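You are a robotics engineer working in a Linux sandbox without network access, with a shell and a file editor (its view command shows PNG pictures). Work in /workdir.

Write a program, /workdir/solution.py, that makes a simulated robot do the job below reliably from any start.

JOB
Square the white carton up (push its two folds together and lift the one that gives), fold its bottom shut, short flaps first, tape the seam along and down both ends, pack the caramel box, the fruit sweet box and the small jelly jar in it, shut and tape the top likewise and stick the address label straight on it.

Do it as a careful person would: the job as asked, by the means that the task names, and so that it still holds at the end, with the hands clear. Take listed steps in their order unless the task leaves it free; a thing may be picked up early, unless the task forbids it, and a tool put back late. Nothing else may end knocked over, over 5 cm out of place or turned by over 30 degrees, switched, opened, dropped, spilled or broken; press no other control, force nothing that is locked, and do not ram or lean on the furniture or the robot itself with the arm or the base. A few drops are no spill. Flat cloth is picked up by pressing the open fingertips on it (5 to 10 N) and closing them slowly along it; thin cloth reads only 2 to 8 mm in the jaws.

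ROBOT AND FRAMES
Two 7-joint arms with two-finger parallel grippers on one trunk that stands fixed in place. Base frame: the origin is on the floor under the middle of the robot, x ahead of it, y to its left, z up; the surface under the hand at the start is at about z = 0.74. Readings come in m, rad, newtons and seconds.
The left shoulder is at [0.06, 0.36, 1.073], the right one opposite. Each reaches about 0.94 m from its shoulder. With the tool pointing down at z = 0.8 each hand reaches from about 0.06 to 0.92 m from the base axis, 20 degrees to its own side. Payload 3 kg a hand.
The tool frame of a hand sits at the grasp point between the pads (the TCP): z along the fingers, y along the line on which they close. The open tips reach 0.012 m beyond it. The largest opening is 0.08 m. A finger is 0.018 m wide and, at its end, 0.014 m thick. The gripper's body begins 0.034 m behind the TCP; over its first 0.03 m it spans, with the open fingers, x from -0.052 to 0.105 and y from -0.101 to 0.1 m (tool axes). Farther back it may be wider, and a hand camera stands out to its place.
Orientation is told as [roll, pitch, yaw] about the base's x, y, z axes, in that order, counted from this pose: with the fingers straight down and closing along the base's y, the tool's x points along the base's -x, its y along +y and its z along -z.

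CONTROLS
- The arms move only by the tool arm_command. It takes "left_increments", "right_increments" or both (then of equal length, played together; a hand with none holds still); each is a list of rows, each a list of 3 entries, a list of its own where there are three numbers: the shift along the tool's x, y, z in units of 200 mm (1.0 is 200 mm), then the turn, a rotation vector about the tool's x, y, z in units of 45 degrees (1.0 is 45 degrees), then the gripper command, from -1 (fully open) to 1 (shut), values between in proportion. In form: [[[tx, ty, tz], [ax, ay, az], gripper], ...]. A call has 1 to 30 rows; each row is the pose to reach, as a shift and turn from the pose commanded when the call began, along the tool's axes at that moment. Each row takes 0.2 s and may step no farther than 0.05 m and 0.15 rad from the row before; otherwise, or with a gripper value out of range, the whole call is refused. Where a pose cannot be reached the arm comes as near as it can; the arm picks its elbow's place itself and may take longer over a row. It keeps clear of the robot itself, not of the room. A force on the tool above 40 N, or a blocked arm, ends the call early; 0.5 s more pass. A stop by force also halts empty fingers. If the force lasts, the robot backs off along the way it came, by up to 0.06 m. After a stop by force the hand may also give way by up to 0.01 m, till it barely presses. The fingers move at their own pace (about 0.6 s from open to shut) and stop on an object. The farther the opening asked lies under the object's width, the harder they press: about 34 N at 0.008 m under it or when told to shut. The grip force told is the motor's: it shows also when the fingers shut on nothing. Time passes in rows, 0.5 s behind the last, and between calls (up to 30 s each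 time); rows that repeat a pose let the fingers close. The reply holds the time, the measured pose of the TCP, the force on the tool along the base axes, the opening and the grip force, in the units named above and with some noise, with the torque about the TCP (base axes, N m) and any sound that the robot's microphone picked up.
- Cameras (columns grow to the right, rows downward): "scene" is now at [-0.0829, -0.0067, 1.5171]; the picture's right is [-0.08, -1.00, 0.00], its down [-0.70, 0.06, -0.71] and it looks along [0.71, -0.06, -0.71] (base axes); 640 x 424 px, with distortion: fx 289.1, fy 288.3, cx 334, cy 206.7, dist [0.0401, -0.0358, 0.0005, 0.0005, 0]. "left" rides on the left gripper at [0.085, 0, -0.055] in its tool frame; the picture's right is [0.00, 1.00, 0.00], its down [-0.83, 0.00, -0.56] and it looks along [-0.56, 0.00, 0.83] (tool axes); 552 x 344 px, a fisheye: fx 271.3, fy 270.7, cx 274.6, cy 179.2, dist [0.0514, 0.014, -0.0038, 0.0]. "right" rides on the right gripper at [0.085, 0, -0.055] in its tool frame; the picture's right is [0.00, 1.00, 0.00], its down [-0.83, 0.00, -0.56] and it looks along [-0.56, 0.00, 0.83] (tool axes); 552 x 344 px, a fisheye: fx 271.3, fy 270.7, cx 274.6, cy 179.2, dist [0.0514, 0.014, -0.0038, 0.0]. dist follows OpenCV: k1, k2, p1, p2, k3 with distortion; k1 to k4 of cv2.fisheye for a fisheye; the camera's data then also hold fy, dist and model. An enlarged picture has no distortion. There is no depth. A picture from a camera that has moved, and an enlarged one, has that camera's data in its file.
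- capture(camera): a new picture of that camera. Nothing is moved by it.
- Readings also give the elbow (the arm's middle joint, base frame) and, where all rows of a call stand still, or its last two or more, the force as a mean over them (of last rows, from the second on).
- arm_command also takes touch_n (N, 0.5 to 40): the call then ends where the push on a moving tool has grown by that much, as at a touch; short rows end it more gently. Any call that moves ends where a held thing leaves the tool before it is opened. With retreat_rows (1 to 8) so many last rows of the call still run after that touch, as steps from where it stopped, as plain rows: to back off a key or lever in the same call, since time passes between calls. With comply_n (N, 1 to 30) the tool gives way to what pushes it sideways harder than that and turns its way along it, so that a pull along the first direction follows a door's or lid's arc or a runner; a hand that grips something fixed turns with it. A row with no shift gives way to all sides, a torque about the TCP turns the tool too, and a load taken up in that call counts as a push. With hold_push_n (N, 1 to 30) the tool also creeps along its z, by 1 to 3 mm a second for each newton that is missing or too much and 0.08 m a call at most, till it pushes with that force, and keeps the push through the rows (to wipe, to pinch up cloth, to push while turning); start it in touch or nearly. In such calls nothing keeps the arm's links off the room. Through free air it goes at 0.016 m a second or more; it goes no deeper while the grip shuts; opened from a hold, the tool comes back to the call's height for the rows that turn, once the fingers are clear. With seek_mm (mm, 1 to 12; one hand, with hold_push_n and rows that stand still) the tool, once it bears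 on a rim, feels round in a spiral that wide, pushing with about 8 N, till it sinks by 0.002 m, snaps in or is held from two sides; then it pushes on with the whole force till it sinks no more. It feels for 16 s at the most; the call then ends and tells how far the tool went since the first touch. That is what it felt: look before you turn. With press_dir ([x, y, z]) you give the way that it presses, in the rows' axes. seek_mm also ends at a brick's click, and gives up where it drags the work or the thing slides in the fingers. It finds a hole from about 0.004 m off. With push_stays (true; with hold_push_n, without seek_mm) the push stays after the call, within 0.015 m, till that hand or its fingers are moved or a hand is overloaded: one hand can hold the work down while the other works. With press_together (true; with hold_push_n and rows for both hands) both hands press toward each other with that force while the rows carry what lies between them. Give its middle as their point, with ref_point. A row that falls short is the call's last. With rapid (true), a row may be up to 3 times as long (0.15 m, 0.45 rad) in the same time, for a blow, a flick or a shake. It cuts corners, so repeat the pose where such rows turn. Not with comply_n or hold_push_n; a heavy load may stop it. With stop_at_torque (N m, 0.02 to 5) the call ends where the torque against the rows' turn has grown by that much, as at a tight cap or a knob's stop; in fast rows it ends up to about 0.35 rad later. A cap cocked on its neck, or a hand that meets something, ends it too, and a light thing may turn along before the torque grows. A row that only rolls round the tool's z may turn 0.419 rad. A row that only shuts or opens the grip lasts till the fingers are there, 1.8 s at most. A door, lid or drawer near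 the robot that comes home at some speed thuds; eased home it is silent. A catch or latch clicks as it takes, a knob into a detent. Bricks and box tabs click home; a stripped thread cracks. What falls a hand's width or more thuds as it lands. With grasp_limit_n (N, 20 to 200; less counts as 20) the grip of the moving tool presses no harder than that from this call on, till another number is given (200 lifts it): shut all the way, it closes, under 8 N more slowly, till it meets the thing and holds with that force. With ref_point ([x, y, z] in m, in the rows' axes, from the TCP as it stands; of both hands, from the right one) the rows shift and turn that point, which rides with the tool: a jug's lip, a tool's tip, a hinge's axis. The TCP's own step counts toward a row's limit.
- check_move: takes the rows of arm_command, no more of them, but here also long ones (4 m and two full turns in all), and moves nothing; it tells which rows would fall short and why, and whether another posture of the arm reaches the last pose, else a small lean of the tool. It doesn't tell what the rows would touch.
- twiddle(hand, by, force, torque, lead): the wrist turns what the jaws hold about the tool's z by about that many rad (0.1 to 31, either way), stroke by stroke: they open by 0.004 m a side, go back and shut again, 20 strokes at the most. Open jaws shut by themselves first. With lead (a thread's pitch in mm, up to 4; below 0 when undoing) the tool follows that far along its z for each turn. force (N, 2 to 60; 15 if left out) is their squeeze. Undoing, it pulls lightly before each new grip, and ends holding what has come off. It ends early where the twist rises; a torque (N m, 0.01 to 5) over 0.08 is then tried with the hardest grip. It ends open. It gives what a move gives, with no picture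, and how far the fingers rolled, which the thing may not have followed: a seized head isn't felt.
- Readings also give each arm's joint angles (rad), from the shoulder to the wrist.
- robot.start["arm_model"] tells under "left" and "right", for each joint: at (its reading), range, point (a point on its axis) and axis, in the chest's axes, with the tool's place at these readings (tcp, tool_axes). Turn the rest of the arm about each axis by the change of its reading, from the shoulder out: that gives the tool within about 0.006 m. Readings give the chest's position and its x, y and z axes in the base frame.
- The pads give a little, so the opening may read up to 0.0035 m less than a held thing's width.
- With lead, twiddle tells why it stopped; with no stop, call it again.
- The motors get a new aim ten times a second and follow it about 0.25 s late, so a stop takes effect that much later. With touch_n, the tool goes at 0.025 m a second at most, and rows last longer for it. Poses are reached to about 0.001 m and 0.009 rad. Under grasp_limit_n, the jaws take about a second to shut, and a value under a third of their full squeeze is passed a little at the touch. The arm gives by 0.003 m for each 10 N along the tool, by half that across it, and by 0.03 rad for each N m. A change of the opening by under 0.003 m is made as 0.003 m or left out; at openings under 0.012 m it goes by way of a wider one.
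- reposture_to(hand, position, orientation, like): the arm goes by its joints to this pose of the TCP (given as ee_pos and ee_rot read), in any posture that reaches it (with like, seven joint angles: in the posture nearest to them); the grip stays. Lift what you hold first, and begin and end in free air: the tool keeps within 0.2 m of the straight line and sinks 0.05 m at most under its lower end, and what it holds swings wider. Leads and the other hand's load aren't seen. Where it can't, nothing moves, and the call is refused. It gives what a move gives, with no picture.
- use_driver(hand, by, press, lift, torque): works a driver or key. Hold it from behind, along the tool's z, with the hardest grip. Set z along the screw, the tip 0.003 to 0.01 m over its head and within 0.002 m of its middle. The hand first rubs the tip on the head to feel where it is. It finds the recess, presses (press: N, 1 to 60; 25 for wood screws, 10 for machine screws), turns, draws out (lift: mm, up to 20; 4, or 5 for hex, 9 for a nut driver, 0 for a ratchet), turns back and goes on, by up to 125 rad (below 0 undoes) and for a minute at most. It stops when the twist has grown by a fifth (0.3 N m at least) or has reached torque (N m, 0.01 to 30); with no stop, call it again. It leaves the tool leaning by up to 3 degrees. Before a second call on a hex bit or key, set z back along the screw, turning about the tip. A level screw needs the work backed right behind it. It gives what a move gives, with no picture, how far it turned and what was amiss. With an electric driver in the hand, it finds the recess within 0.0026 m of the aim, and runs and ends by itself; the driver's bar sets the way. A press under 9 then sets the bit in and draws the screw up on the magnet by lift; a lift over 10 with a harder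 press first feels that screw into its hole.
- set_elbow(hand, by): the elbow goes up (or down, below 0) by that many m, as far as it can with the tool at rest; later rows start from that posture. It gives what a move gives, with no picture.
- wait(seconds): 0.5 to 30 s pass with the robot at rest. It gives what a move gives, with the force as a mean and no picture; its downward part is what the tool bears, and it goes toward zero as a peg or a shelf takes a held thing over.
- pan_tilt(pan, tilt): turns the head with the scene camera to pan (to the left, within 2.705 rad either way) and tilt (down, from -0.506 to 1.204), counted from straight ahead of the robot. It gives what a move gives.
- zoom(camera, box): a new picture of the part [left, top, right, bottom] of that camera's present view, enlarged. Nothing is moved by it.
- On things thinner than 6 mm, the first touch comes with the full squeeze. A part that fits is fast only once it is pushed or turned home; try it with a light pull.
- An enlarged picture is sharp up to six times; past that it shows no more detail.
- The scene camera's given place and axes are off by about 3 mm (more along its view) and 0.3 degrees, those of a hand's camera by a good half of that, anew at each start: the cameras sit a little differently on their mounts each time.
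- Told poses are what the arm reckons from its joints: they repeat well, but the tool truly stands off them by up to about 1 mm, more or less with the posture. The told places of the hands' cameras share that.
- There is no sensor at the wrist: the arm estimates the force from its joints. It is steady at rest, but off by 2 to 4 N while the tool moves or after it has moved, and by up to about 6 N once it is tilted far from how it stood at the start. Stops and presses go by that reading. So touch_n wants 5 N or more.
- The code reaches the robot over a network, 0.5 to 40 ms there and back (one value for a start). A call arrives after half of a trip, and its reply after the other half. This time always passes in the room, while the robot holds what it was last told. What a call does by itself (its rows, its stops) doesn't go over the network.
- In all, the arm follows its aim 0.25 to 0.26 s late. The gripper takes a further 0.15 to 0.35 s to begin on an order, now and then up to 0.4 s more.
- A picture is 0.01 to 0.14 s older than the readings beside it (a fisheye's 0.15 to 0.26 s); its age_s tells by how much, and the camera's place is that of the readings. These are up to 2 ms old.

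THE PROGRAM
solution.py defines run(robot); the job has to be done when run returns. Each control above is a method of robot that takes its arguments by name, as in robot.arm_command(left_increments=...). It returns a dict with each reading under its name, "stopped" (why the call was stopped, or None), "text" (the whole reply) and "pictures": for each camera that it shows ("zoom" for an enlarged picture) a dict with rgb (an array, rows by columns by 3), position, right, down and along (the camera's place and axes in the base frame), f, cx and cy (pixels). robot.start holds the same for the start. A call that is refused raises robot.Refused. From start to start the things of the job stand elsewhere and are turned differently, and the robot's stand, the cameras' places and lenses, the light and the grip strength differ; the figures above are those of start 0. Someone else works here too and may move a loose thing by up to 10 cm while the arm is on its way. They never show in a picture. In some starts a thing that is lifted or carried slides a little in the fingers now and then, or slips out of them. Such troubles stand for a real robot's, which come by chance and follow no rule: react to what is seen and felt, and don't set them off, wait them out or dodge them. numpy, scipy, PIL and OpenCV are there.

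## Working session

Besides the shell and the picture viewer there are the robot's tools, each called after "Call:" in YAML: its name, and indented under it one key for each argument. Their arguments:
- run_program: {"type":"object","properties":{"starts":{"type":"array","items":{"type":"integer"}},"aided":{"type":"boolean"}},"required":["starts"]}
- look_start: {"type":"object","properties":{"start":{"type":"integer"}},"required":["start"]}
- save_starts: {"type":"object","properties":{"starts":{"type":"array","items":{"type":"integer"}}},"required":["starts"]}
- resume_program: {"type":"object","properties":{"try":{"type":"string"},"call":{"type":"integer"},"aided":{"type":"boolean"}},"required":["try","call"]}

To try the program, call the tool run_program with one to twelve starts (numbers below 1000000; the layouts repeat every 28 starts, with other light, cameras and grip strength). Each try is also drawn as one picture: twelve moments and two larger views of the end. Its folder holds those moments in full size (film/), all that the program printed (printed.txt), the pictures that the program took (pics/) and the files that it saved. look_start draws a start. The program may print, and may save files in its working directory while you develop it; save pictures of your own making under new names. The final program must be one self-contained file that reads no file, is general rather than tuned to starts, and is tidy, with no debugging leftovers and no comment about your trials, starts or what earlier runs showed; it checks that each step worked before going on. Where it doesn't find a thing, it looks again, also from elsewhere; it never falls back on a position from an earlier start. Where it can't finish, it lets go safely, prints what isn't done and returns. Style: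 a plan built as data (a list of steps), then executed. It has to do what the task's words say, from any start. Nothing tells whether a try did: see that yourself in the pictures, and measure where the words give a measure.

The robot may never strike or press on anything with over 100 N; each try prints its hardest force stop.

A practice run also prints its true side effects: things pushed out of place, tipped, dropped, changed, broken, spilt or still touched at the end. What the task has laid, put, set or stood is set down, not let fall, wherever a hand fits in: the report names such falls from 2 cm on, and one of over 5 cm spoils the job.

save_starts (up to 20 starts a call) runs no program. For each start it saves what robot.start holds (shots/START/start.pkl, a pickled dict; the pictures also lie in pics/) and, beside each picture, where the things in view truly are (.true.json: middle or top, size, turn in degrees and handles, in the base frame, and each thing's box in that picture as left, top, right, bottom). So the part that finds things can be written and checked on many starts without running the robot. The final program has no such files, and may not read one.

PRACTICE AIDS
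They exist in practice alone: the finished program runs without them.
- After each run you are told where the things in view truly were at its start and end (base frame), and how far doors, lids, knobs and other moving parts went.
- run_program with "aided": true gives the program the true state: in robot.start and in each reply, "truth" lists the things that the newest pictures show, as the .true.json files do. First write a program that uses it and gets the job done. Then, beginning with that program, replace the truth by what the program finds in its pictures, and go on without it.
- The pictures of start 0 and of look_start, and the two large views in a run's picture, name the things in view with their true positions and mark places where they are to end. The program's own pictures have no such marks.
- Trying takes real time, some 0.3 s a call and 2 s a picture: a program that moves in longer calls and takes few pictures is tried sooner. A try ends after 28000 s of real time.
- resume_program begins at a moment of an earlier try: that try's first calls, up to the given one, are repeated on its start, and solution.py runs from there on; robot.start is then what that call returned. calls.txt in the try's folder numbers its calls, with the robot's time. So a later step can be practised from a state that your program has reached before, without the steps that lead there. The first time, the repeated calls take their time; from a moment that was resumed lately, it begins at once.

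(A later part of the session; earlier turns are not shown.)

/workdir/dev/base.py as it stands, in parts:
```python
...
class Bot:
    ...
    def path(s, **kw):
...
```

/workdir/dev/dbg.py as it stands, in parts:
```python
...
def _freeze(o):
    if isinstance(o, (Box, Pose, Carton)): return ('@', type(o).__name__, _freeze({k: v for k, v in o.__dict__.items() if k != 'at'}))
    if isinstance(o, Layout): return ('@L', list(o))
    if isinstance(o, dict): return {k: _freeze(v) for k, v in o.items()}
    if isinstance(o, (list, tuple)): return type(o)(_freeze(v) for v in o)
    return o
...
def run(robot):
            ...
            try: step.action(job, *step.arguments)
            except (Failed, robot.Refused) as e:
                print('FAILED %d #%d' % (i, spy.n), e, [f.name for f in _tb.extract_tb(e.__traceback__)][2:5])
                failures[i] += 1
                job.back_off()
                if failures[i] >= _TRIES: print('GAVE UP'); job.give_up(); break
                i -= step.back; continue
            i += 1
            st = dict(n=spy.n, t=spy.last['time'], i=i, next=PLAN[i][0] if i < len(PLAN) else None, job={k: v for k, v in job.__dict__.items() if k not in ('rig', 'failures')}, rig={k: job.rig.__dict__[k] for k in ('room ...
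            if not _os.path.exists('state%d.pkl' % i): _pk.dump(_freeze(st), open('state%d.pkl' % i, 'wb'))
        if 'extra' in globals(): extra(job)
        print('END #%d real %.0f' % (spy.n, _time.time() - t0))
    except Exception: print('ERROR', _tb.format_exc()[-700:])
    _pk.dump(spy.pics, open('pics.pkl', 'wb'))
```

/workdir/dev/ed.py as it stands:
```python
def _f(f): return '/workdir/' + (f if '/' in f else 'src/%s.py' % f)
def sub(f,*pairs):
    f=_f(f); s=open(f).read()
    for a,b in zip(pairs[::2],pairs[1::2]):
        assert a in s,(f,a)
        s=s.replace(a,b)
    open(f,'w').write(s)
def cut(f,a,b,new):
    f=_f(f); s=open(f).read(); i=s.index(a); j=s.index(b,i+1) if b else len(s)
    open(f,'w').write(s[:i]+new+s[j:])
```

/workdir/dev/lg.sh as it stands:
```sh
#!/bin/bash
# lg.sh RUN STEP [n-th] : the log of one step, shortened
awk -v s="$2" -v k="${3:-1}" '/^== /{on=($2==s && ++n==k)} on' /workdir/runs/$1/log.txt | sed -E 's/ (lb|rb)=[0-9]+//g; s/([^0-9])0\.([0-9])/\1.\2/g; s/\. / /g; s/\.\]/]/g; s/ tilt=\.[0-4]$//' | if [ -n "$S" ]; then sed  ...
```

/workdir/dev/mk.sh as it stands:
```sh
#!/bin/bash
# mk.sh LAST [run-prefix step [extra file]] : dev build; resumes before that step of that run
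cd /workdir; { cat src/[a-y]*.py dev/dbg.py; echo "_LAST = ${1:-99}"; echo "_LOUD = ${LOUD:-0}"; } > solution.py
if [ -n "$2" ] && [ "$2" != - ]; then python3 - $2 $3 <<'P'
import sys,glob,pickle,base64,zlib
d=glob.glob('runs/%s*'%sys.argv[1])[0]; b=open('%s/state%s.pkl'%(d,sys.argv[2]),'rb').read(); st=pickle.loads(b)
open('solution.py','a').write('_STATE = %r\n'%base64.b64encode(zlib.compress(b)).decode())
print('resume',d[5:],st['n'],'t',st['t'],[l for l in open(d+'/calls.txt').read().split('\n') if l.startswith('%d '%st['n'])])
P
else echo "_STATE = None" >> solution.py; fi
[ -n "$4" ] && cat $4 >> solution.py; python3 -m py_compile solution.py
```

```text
truly, at the start (base frame, m): white carton middle [0.647, 0.029, 0.742], turned -77.0 degrees; caramel box middle [0.575, 0.294, 0.757], turned -132.0 degrees; white carton inside top [0.601, 0.019, 0.828], turned -77.0 degrees; fruit sweet box middle [0.681, 0.315, 0.755], turned -108.0 degrees; small jelly jar middle [0.833, 0.338, 0.769], turned -159.0 degrees; address label middle [0.706, -0.486, 0.815], turned -97.0 degrees; white carton back wall middle [0.684, -0.136, 0.752], turned to 178.0 degrees (shut 90.0, open 0.0); white carton back bottom flap middle [0.59, -0.157, 0.752], turned to 0.0 degrees (shut 90.0, open 0.0); white carton back top flap middle [0.778, -0.115, 0.752], turned to 0.0 degrees (shut 90.0, open 0.0); red tape gun middle [0.697, -0.328, 0.769], turned 4.0 degrees; white carton front bottom flap middle [0.553, 0.008, 0.742], turned to 0.0 degrees (shut 90.0, open 0.0); white carton left wall middle [0.639, 0.064, 0.749], turned to 2.0 degrees (shut 90.0, open 0.0); white carton left bottom flap middle [0.549, 0.043, 0.749], turned to 0.0 degrees (shut 90.0, open 0.0); white carton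 front top flap middle [0.741, 0.051, 0.742], turned to 0.0 degrees (shut 90.0, open 0.0); white carton left top flap middle [0.729, 0.084, 0.749], turned to 0.0 degrees (shut 90.0, open 0.0)
truly, at the end (base frame, m): white carton middle [0.647, 0.029, 0.742], turned -77.0 degrees; caramel box middle [0.575, 0.294, 0.757], turned -132.0 degrees; white carton inside top [0.601, 0.019, 0.828], turned -77.0 degrees; fruit sweet box middle [0.681, 0.315, 0.755], turned -108.0 degrees; small jelly jar middle [0.833, 0.338, 0.769], turned -159.0 degrees; address label middle [0.706, -0.486, 0.815], turned -97.0 degrees
truly, parts that move: white carton back wall turns from 90 (shut) to 0 (open) degrees: 178 at the start, 178 to 178 on the way, 178 at the end; white carton back bottom flap turns from 90 (shut) to 0 (open) degrees: 0 at the start, 0 to 0 on the way, 0 at the end; white carton back top flap turns from 90 (shut) to 0 (open) degrees: 0 at the start, 0 to 0 on the way, 0 at the end; white carton front bottom flap turns from 90 (shut) to 0 (open) degrees: 0 at the start, 0 to 0 on the way, 0 at the end; white carton left wall turns from 90 (shut) to 0 (open) degrees: 2 at the start, 2 to 2 on the way, 2 at the end; white carton left bottom flap turns from 90 (shut) to 0 (open) degrees: 0 at the start, 0 to 0 on the way, 0 at the end; white carton front top flap turns from 90 (shut) to 0 (open) degrees: 0 at the start, 0 to 0 on the way, 0 at the end; white carton left top flap turns from 90 (shut) to 0 (open) degrees: 0 at the start, 0 to 0 on the way, 0 at the end
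ERROR                     ~~~~~~~^^^
  File "solution.py", line 2282, in _freeze
    if isinstance(o, (list, tuple)): return type(o)(_freeze(v) for v in o)
                                            ~~~~~~~^^^^^^^^^^^^^^^^^^^^^^^
  File "solution.py", line 2282, in <genexpr>
    if isinstance(o, (list, tuple)): return type(o)(_freeze(v) for v in o)
                                                    ~~~~~~~^^^
  File "solution.py", line 2282, in _freeze
    if isinstance(o, (list, tuple)): return type(o)(_freeze(v) for v in o)
                                            ~~~~~~~^^^^^^^^^^^^^^^^^^^^^^^
TypeError: Thing.__new__() missing 3 required positional arguments: 'yaws', 'cell', and 'blocks'

start 59: the program ran to its end; ended at 6 s after 7 calls; force stops 0; side effects: none; picture: runs/085_start59/film.png
truly, at the start (base frame, m): white carton middle [0.6, 0.179, 0.742], turned -81.0 degrees; caramel box middle [0.472, 0.465, 0.757], turned 175.0 degrees; white carton inside top [0.554, 0.171, 0.828], turned -81.0 degrees; fruit sweet box middle [0.702, 0.371, 0.755], turned -1.0 degrees; small jelly jar middle [0.695, 0.499, 0.769], turned 16.0 degrees; address label middle [0.601, -0.332, 0.815], turned -81.0 degrees; white carton back bottom flap middle [0.532, -0.004, 0.752], turned to 0.0 degrees (shut 90.0, open 0.0); white carton right bottom flap middle [0.541, -0.038, 0.745], turned to -0.0 degrees (shut 90.0, open 0.0); white carton back wall middle [0.627, 0.011, 0.752], turned to 178.0 degrees (shut 90.0, open 0.0); white carton front bottom flap middle [0.505, 0.164, 0.742], turned to 0.0 degrees (shut 90.0, open 0.0); white carton left bottom flap middle [0.503, 0.199, 0.749], turned to 0.0 degrees (shut 90.0, open 0.0);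 red tape gun middle [0.693, -0.186, 0.769], turned 9.0 degrees; white carton back top flap middle [0.722, 0.026, 0.752], turned to 0.0 degrees (shut 90.0, open 0.0); white carton left wall middle [0.595, 0.214, 0.749], turned to 2.0 degrees (shut 90.0, open 0.0); label feeder middle [0.627, -0.328, 0.777], turned -81.0 degrees; white carton left top flap middle [0.686, 0.228, 0.749], turned to 0.0 degrees (shut 90.0, open 0.0)
truly, at the end (base frame, m): white carton middle [0.6, 0.179, 0.742], turned -81.0 degrees; caramel box middle [0.472, 0.465, 0.757], turned 175.0 degrees; white carton inside top [0.554, 0.171, 0.828], turned -81.0 degrees; fruit sweet box middle [0.702, 0.371, 0.755], turned -1.0 degrees; small jelly jar middle [0.695, 0.499, 0.769], turned 16.0 degrees; address label middle [0.601, -0.332, 0.815], turned -81.0 degrees
truly, parts that move: white carton back bottom flap turns from 90 (shut) to 0 (open) degrees: 0 at the start, 0 to 0 on the way, 0 at the end; white carton right bottom flap turns from 90 (shut) to 0 (open) degrees: -0 at the start, -0 to -0 on the way, -0 at the end; white carton back wall turns from 90 (shut) to 0 (open) degrees: 178 at the start, 178 to 178 on the way, 178 at the end; white carton front bottom flap turns from 90 (shut) to 0 (open) degrees: 0 at the start, 0 to 0 on the way, 0 at the end; white carton left bottom flap turns from 90 (shut) to 0 (open) degrees: 0 at the start, 0 to 0 on the way, 0 at the end; white carton back top flap turns from 90 (shut) to 0 (open) degrees: 0 at the start, 0 to 0 on the way, 0 at the end; white carton left wall turns from 90 (shut) to 0 (open) degrees: 2 at the start, 2 to 2 on the way, 2 at the end; white carton left top flap turns from 90 (shut) to 0 (open) degrees: 0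 at the start, 0 to 0 on the way, 0 at the end
ERROR                     ~~~~~~~^^^
  File "solution.py", line 2282, in _freeze
    if isinstance(o, (list, tuple)): return type(o)(_freeze(v) for v in o)
                                            ~~~~~~~^^^^^^^^^^^^^^^^^^^^^^^
  File "solution.py", line 2282, in <genexpr>
    if isinstance(o, (list, tuple)): return type(o)(_freeze(v) for v in o)
                                                    ~~~~~~~^^^
  File "solution.py", line 2282, in _freeze
    if isinstance(o, (list, tuple)): return type(o)(_freeze(v) for v in o)
                                            ~~~~~~~^^^^^^^^^^^^^^^^^^^^^^^
TypeError: Thing.__new__() missing 3 required positional arguments: 'yaws', 'cell', and 'blocks'

start 64: the program ran to its end; ended at 8 s after 8 calls; force stops 0; side effects: none; picture: runs/085_start64/film.png
truly, at the start (base frame, m): white carton middle [0.651, 0.08, 0.742], turned -92.0 degrees; caramel box middle [0.602, 0.398, 0.757], turned 100.0 degrees; white carton inside top [0.604, 0.081, 0.828], turned -92.0 degrees; fruit sweet box middle [0.679, 0.329, 0.755], turned -95.0 degrees; small jelly jar middle [0.774, 0.359, 0.769], turned -64.0 degrees; address label middle [0.555, -0.422, 0.815], turned -92.0 degrees; white carton back bottom flap middle [0.549, -0.087, 0.752], turned to 0.0 degrees (shut 90.0, open 0.0); white carton back wall middle [0.645, -0.09, 0.752], turned to 178.0 degrees (shut 90.0, open 0.0); white carton back top flap middle [0.742, -0.093, 0.752], turned to 0.0 degrees (shut 90.0, open 0.0); red tape gun middle [0.672, -0.296, 0.769], turned -2.0 degrees; white carton front bottom flap middle [0.554, 0.083, 0.742], turned to 0.0 degrees (shut 90.0, open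 0.0); label feeder middle [0.581, -0.423, 0.777], turned -92.0 degrees; white carton left bottom flap middle [0.56, 0.118, 0.749], turned to 0.0 degrees (shut 90.0, open 0.0); white carton left wall middle [0.652, 0.115, 0.749], turned to 2.0 degrees (shut 90.0, open 0.0); white carton front top flap middle [0.747, 0.077, 0.742], turned to 0.0 degrees (shut 90.0, open 0.0); white carton left top flap middle [0.744, 0.112, 0.749], turned to 0.0 degrees (shut 90.0, open 0.0)
truly, at the end (base frame, m): white carton middle [0.651, 0.08, 0.742], turned -92.0 degrees; caramel box middle [0.602, 0.398, 0.757], turned 100.0 degrees; white carton inside top [0.604, 0.081, 0.828], turned -92.0 degrees; fruit sweet box middle [0.679, 0.329, 0.755], turned -95.0 degrees; small jelly jar middle [0.774, 0.359, 0.769], turned -64.0 degrees; address label middle [0.555, -0.422, 0.815], turned -92.0 degrees
truly, parts that move: white carton back bottom flap turns from 90 (shut) to 0 (open) degrees: 0 at the start, 0 to 0 on the way, 0 at the end; white carton back wall turns from 90 (shut) to 0 (open) degrees: 178 at the start, 178 to 178 on the way, 178 at the end; white carton back top flap turns from 90 (shut) to 0 (open) degrees: 0 at the start, 0 to 0 on the way, 0 at the end; white carton front bottom flap turns from 90 (shut) to 0 (open) degrees: 0 at the start, 0 to 0 on the way, 0 at the end; white carton left bottom flap turns from 90 (shut) to 0 (open) degrees: 0 at the start, 0 to 0 on the way, 0 at the end; white carton left wall turns from 90 (shut) to 0 (open) degrees: 2 at the start, 2 to 2 on the way, 2 at the end; white carton front top flap turns from 90 (shut) to 0 (open) degrees: 0 at the start, 0 to 0 on the way, 0 at the end; white carton left top flap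 turns from 90 (shut) to 0 (open) degrees: 0 at the start, 0 to 0 on the way, 0 at the end
ERROR                     ~~~~~~~^^^
  File "solution.py", line 2282, in _freeze
    if isinstance(o, (list, tuple)): return type(o)(_freeze(v) for v in o)
                                            ~~~~~~~^^^^^^^^^^^^^^^^^^^^^^^
  File "solution.py", line 2282, in <genexpr>
    if isinstance(o, (list, tuple)): return type(o)(_freeze(v) for v in o)
                                                    ~~~~~~~^^^
  File "solution.py", line 2282, in _freeze
    if isinstance(o, (list, tuple)): return type(o)(_freeze(v) for v in o)
                                            ~~~~~~~^^^^^^^^^^^^^^^^^^^^^^^
TypeError: Thing.__new__() missing 3 required positional arguments: 'yaws', 'cell', and 'blocks'

start 57: the program ran to its end; ended at 7 s after 7 calls; force stops 0; side effects: none; picture: runs/085_start57/film.png
truly, at the start (base frame, m): white carton middle [0.642, 0.184, 0.742], turned -78.0 degrees; caramel box middle [0.806, 0.354, 0.757], turned -178.0 degrees; white carton inside top [0.596, 0.174, 0.828], turned -78.0 degrees; fruit sweet box middle [0.692, 0.449, 0.755], turned 82.0 degrees; small jelly jar middle [0.497, 0.469, 0.769], turned 136.0 degrees; address label middle [0.671, -0.326, 0.815], turned -78.0 degrees; white carton back bottom flap middle [0.584, -0.002, 0.752], turned to 0.0 degrees (shut 90.0, open 0.0); white carton left bottom flap middle [0.544, 0.199, 0.749], turned to 0.0 degrees (shut 90.0, open 0.0); white carton front bottom flap middle [0.548, 0.164, 0.742], turned to 0.0 degrees (shut 90.0, open 0.0); white carton back wall middle [0.678, 0.018, 0.752], turned to 178.0 degrees (shut 90.0, open 0.0); white carton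 left wall middle [0.635, 0.218, 0.749], turned to 2.0 degrees (shut 90.0, open 0.0)
truly, at the end (base frame, m): white carton middle [0.642, 0.184, 0.742], turned -78.0 degrees; caramel box middle [0.806, 0.354, 0.757], turned -178.0 degrees; white carton inside top [0.596, 0.174, 0.828], turned -78.0 degrees; fruit sweet box middle [0.692, 0.449, 0.755], turned 82.0 degrees; small jelly jar middle [0.497, 0.469, 0.769], turned 136.0 degrees; address label middle [0.671, -0.326, 0.815], turned -78.0 degrees
truly, parts that move: white carton back bottom flap turns from 90 (shut) to 0 (open) degrees: 0 at the start, 0 to 0 on the way, 0 at the end; white carton left bottom flap turns from 90 (shut) to 0 (open) degrees: 0 at the start, 0 to 0 on the way, 0 at the end; white carton front bottom flap turns from 90 (shut) to 0 (open) degrees: 0 at the start, 0 to 0 on the way, 0 at the end; white carton back wall turns from 90 (shut) to 0 (open) degrees: 178 at the start, 178 to 178 on the way, 178 at the end; white carton left wall turns from 90 (shut) to 0 (open) degrees: 2 at the start, 2 to 2 on the way, 2 at the end
ERROR                     ~~~~~~~^^^
  File "solution.py", line 2282, in _freeze
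    if isinstance(o, (list, tuple)): return type(o)(_freeze(v) for v in o)
                                            ~~~~~~~^^^^^^^^^^^^^^^^^^^^^^^
  File "solution.py", line 2282, in <genexpr>
    if isinstance(o, (list, tuple)): return type(o)(_freeze(v) for v in o)
                                                    ~~~~~~~^^^
  File "solution.py", line 2282, in _freeze
    if isinstance(o, (list, tuple)): return type(o)(_freeze(v) for v in o)
                                            ~~~~~~~^^^^^^^^^^^^^^^^^^^^^^^
TypeError: Thing.__new__() missing 3 required positional arguments: 'yaws', 'cell', and 'blocks'

start 58: the program ran to its end; ended at 6 s after 7 calls; force stops 0; side effects: none; picture: runs/085_start58/film.png
truly, at the start (base frame, m): white carton middle [0.657, 0.235, 0.742], turned -85.0 degrees; caramel box middle [0.496, 0.497, 0.757], turned 99.0 degrees; white carton inside top [0.61, 0.231, 0.828], turned -85.0 degrees; fruit sweet box middle [0.597, 0.531, 0.755], turned -155.0 degrees; small jelly jar middle [0.59, 0.412, 0.769], turned -170.0 degrees; address label middle [0.622, -0.275, 0.815], turned -85.0 degrees; white carton back bottom flap middle [0.576, 0.057, 0.752], turned to 0.0 degrees (shut 90.0, open 0.0); white carton right bottom flap middle [0.583, 0.023, 0.745], turned to -0.0 degrees (shut 90.0, open 0.0); white carton left bottom flap middle [0.562, 0.262, 0.749], turned to 0.0 degrees (shut 90.0, open 0.0); white carton front bottom flap middle [0.561, 0.227, 0.742], turned to 0.0 degrees (shut 90.0, open 0.0); white carton back wall middle [0.672, 0.066, 0.752], turned to 178.0 degrees (shut 90.0, open 0.0); white carton left wall middle [0.654, 0.27, 0.749], turned to 2.0 degrees (shut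 90.0, open 0.0)
truly, at the end (base frame, m): white carton middle [0.657, 0.235, 0.742], turned -85.0 degrees; caramel box middle [0.496, 0.497, 0.757], turned 99.0 degrees; white carton inside top [0.61, 0.231, 0.828], turned -85.0 degrees; fruit sweet box middle [0.597, 0.531, 0.755], turned -155.0 degrees; small jelly jar middle [0.59, 0.412, 0.769], turned -170.0 degrees; address label middle [0.622, -0.275, 0.815], turned -85.0 degrees
truly, parts that move: white carton back bottom flap turns from 90 (shut) to 0 (open) degrees: 0 at the start, 0 to 0 on the way, 0 at the end; white carton right bottom flap turns from 90 (shut) to 0 (open) degrees: -0 at the start, -0 to -0 on the way, -0 at the end; white carton left bottom flap turns from 90 (shut) to 0 (open) degrees: 0 at the start, 0 to 0 on the way, 0 at the end; white carton front bottom flap turns from 90 (shut) to 0 (open) degrees: 0 at the start, 0 to 0 on the way, 0 at the end; white carton back wall turns from 90 (shut) to 0 (open) degrees: 178 at the start, 178 to 178 on the way, 178 at the end; white carton left wall turns from 90 (shut) to 0 (open) degrees: 2 at the start, 2 to 2 on the way, 2 at the end
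ERROR                     ~~~~~~~^^^
  File "solution.py", line 2282, in _freeze
    if isinstance(o, (list, tuple)): return type(o)(_freeze(v) for v in o)
                                            ~~~~~~~^^^^^^^^^^^^^^^^^^^^^^^
  File "solution.py", line 2282, in <genexpr>
    if isinstance(o, (list, tuple)): return type(o)(_freeze(v) for v in o)
                                                    ~~~~~~~^^^
  File "solution.py", line 2282, in _freeze
    if isinstance(o, (list, tuple)): return type(o)(_freeze(v) for v in o)
                                            ~~~~~~~^^^^^^^^^^^^^^^^^^^^^^^
TypeError: Thing.__new__() missing 3 required positional arguments: 'yaws', 'cell', and 'blocks'

start 60: the program ran to its end; ended at 7 s after 7 calls; force stops 0; side effects: none; picture: runs/085_start60/film.png
truly, at the start (base frame, m): caramel box middle [0.926, 0.448, 0.757], turned 114.0 degrees; white carton inside top [0.65, 0.185, 0.828], turned -82.0 degrees; fruit sweet box middle [0.786, 0.596, 0.755], turned 148.0 degrees; small jelly jar middle [0.636, 0.433, 0.769], turned 143.0 degrees; address label middle [0.729, -0.337, 0.815], turned -85.0 degrees; white carton back bottom flap middle [0.624, 0.01, 0.752], turned to 0.0 degrees (shut 90.0, open 0.0); white carton back wall middle [0.72, 0.023, 0.752], turned to 178.0 degrees (shut 90.0, open 0.0); label feeder middle [0.755, -0.335, 0.777], turned -85.0 degrees; white carton back top flap middle [0.815, 0.036, 0.752], turned to 0.0 degrees (shut 90.0, open 0.0); red tape gun middle [0.912, -0.125, 0.769], turned 1.0 degrees; white carton left bottom flap middle [0.601, 0.214, 0.749], turned to 0.0 degrees (shut 90.0, open 0.0); white carton front bottom flap middle [0.601,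 0.179, 0.742], turned to 0.0 degrees (shut 90.0, open 0.0); white carton left wall middle [0.692, 0.226, 0.749], turned to 2.0 degrees (shut 90.0, open 0.0)
truly, at the end (base frame, m): white carton middle [0.697, 0.192, 0.742], turned -82.0 degrees; caramel box middle [0.926, 0.448, 0.757], turned 114.0 degrees; white carton inside top [0.65, 0.185, 0.828], turned -82.0 degrees; fruit sweet box middle [0.786, 0.596, 0.755], turned 148.0 degrees; small jelly jar middle [0.636, 0.433, 0.769], turned 143.0 degrees; address label middle [0.729, -0.337, 0.815], turned -85.0 degrees
truly, parts that move: white carton back bottom flap turns from 90 (shut) to 0 (open) degrees: 0 at the start, 0 to 0 on the way, 0 at the end; white carton back wall turns from 90 (shut) to 0 (open) degrees: 178 at the start, 178 to 178 on the way, 178 at the end; white carton back top flap turns from 90 (shut) to 0 (open) degrees: 0 at the start, 0 to 0 on the way, 0 at the end; white carton left bottom flap turns from 90 (shut) to 0 (open) degrees: 0 at the start, 0 to 0 on the way, 0 at the end; white carton front bottom flap turns from 90 (shut) to 0 (open) degrees: 0 at the start, 0 to 0 on the way, 0 at the end; white carton left wall turns from 90 (shut) to 0 (open) degrees: 2 at the start, 2 to 2 on the way, 2 at the end
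ERROR                     ~~~~~~~^^^
  File "solution.py", line 2282, in _freeze
    if isinstance(o, (list, tuple)): return type(o)(_freeze(v) for v in o)
                                            ~~~~~~~^^^^^^^^^^^^^^^^^^^^^^^
  File "solution.py", line 2282, in <genexpr>
    if isinstance(o, (list, tuple)): return type(o)(_freeze(v) for v in o)
                                                    ~~~~~~~^^^
  File "solution.py", line 2282, in _freeze
    if isinstance(o, (list, tuple)): return type(o)(_freeze(v) for v in o)
                                            ~~~~~~~^^^^^^^^^^^^^^^^^^^^^^^
TypeError: Thing.__new__() missing 3 required positional arguments: 'yaws', 'cell', and 'blocks'
```

```bash
cd /workdir && python3 - <<'P'
exec(open('/workdir/dev/ed.py').read())
sub('dev/dbg.py',"if k not in ('rig', 'failures')}","if k not in ('rig', 'failures', 'looks')}",
"            if not _os.path.exists('state%d.pkl' % i): _pk.dump(_freeze(st), open('state%d.pkl' % i, 'wb'))",
"            with suppress(Exception):\n                if not _os.path.exists('state%d.pkl' % i): _pk.dump(_freeze(st), open('state%d.pkl' % i, 'wb'))",
"_tb.format_exc()[-700:]","_tb.format_exc()[-350:]")
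P
rm -rf runs/085_*; dev/mk.sh 99
```

```text
(no output)
```

Call:
run_program:
  starts: [44]
  aided: true

```text
start 44: the program ran to its end; ended at 1036 s after 501 calls; force stops 0; side effects: none; picture: runs/086_start44/film.png
truly, at the start (base frame, m): white carton middle [0.674, -0.095, 0.742], turned -90.0 degrees; caramel box middle [0.665, 0.131, 0.757], turned -117.0 degrees; white carton inside top [0.627, -0.095, 0.828], turned -90.0 degrees; fruit sweet box middle [0.738, 0.254, 0.755], turned 140.0 degrees; small jelly jar middle [0.866, 0.185, 0.769], turned -28.0 degrees; address label middle [0.528, -0.629, 0.815], turned -109.0 degrees; white carton back bottom flap middle [0.577, -0.265, 0.752], turned to 0.0 degrees (shut 90.0, open 0.0); white carton back wall middle [0.674, -0.265, 0.752], turned to 178.0 degrees (shut 90.0, open 0.0); red tape gun middle [0.663, -0.453, 0.769], turned -21.0 degrees; white carton back top flap middle [0.77, -0.265, 0.752], turned to 0.0 degrees (shut 90.0, open 0.0); white carton front bottom flap middle [0.577, -0.095, 0.742], turned to 0.0 degrees (shut 90.0, open 0.0); white carton left bottom flap middle [0.581, -0.06, 0.749], turned to 0.0 degrees (shut 90.0, open 0.0); white carton left wall middle [0.674, -0.06, 0.749], turned to 2.0 degrees (shut 90.0, open 0.0); white carton front top flap middle [0.77, -0.095, 0.742], turned to 0.0 degrees (shut 90.0, open 0.0); white carton left top flap middle [0.766, -0.06, 0.749], turned to 0.0 degrees (shut 90.0, open 0.0); label feeder middle [0.552, -0.638, 0.777], turned -109.0 degrees
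truly, at the end (base frame, m): white carton middle [0.666, 0.085, 0.795], turned -58.0 degrees; white carton inside top [0.592, 0.039, 0.748], turned -58.0 degrees; address label middle [0.632, 0.055, 0.85], turned -149.0 degrees
truly, parts that move: white carton back bottom flap turns from 90 (shut) to 0 (open) degrees: 0 at the start, -2.6 to 90.5 on the way, 90 at the end; white carton back wall turns from 90 (shut) to 0 (open) degrees: 178 at the start, 45.1 to 178 on the way, 91 at the end; white carton back top flap turns from 90 (shut) to 0 (open) degrees: 0 at the start, 0 to 90.5 on the way, 90.4 at the end; white carton front bottom flap turns from 90 (shut) to 0 (open) degrees: 0 at the start, 0 to 90.6 on the way, 90 at the end; white carton left bottom flap turns from 90 (shut) to 0 (open) degrees: 0 at the start, 0 to 158.1 on the way, 89.7 at the end; white carton left wall turns from 90 (shut) to 0 (open) degrees: 2 at the start, 2 to 134.9 on the way, 89 at the end; white carton front top flap turns from 90 (shut) to 0 (open) degrees: 0 at the start, 0 to 90.5 on the way, 90.5 at the end; white carton left top flap turns from 90 (shut) to 0 (open) degrees: 0 at the start, 0 to 155.3 on the way, 94.9 at the end
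END #500 real 1225
```

```bash
cd /workdir && dev/lg.sh 086 4 | cut -c1-120; dev/lg.sh 086 14 | cut -c1-150 | tail -4; grep -E " (out|label) " runs/086_start44/log.txt | grep '^#' | cut -c1-130
```

```text
#259 out [('c', 25, 35, 25, 9), ('f', -111, 235, 15, 0), ('s', 13, 311, 29, 0)] F [ 1. -2. -2.] [-3. -2. 0.] rb=92 th=89.0 c=[0.59
#289 out [('c', 30, 34, 24, 7), ('f', -27, -18, 22, 8), ('s', 19, 310, 29, 0)] F [ 1. -3. -2.] [-1. -4. 1.] th=89.0 c=[0.592 0.037
#324 out [('c', 29, 34, 24, 6), ('f', -35, -19, 22, 0), ('s', 16, -49, 35, 5)] F [ 1. -3. -2.] [ 2. -2. -2.] th=89.0 c=[0.592 0.03
#496 label [(array([ 4., 43., 0.]), np.float64(-0.5), 0)] -0.9869 1.0 F [-1. -3. -1.] [-0. -3. -2.] lt=95 rt=95 th=89.0 c=[0.593 0awk: fatal: cannot open file `/workdir/runs/086/log.txt' for reading: No such file or directory
awk: fatal: cannot open file `/workdir/runs/086/log.txt' for reading: No such file or directory
```

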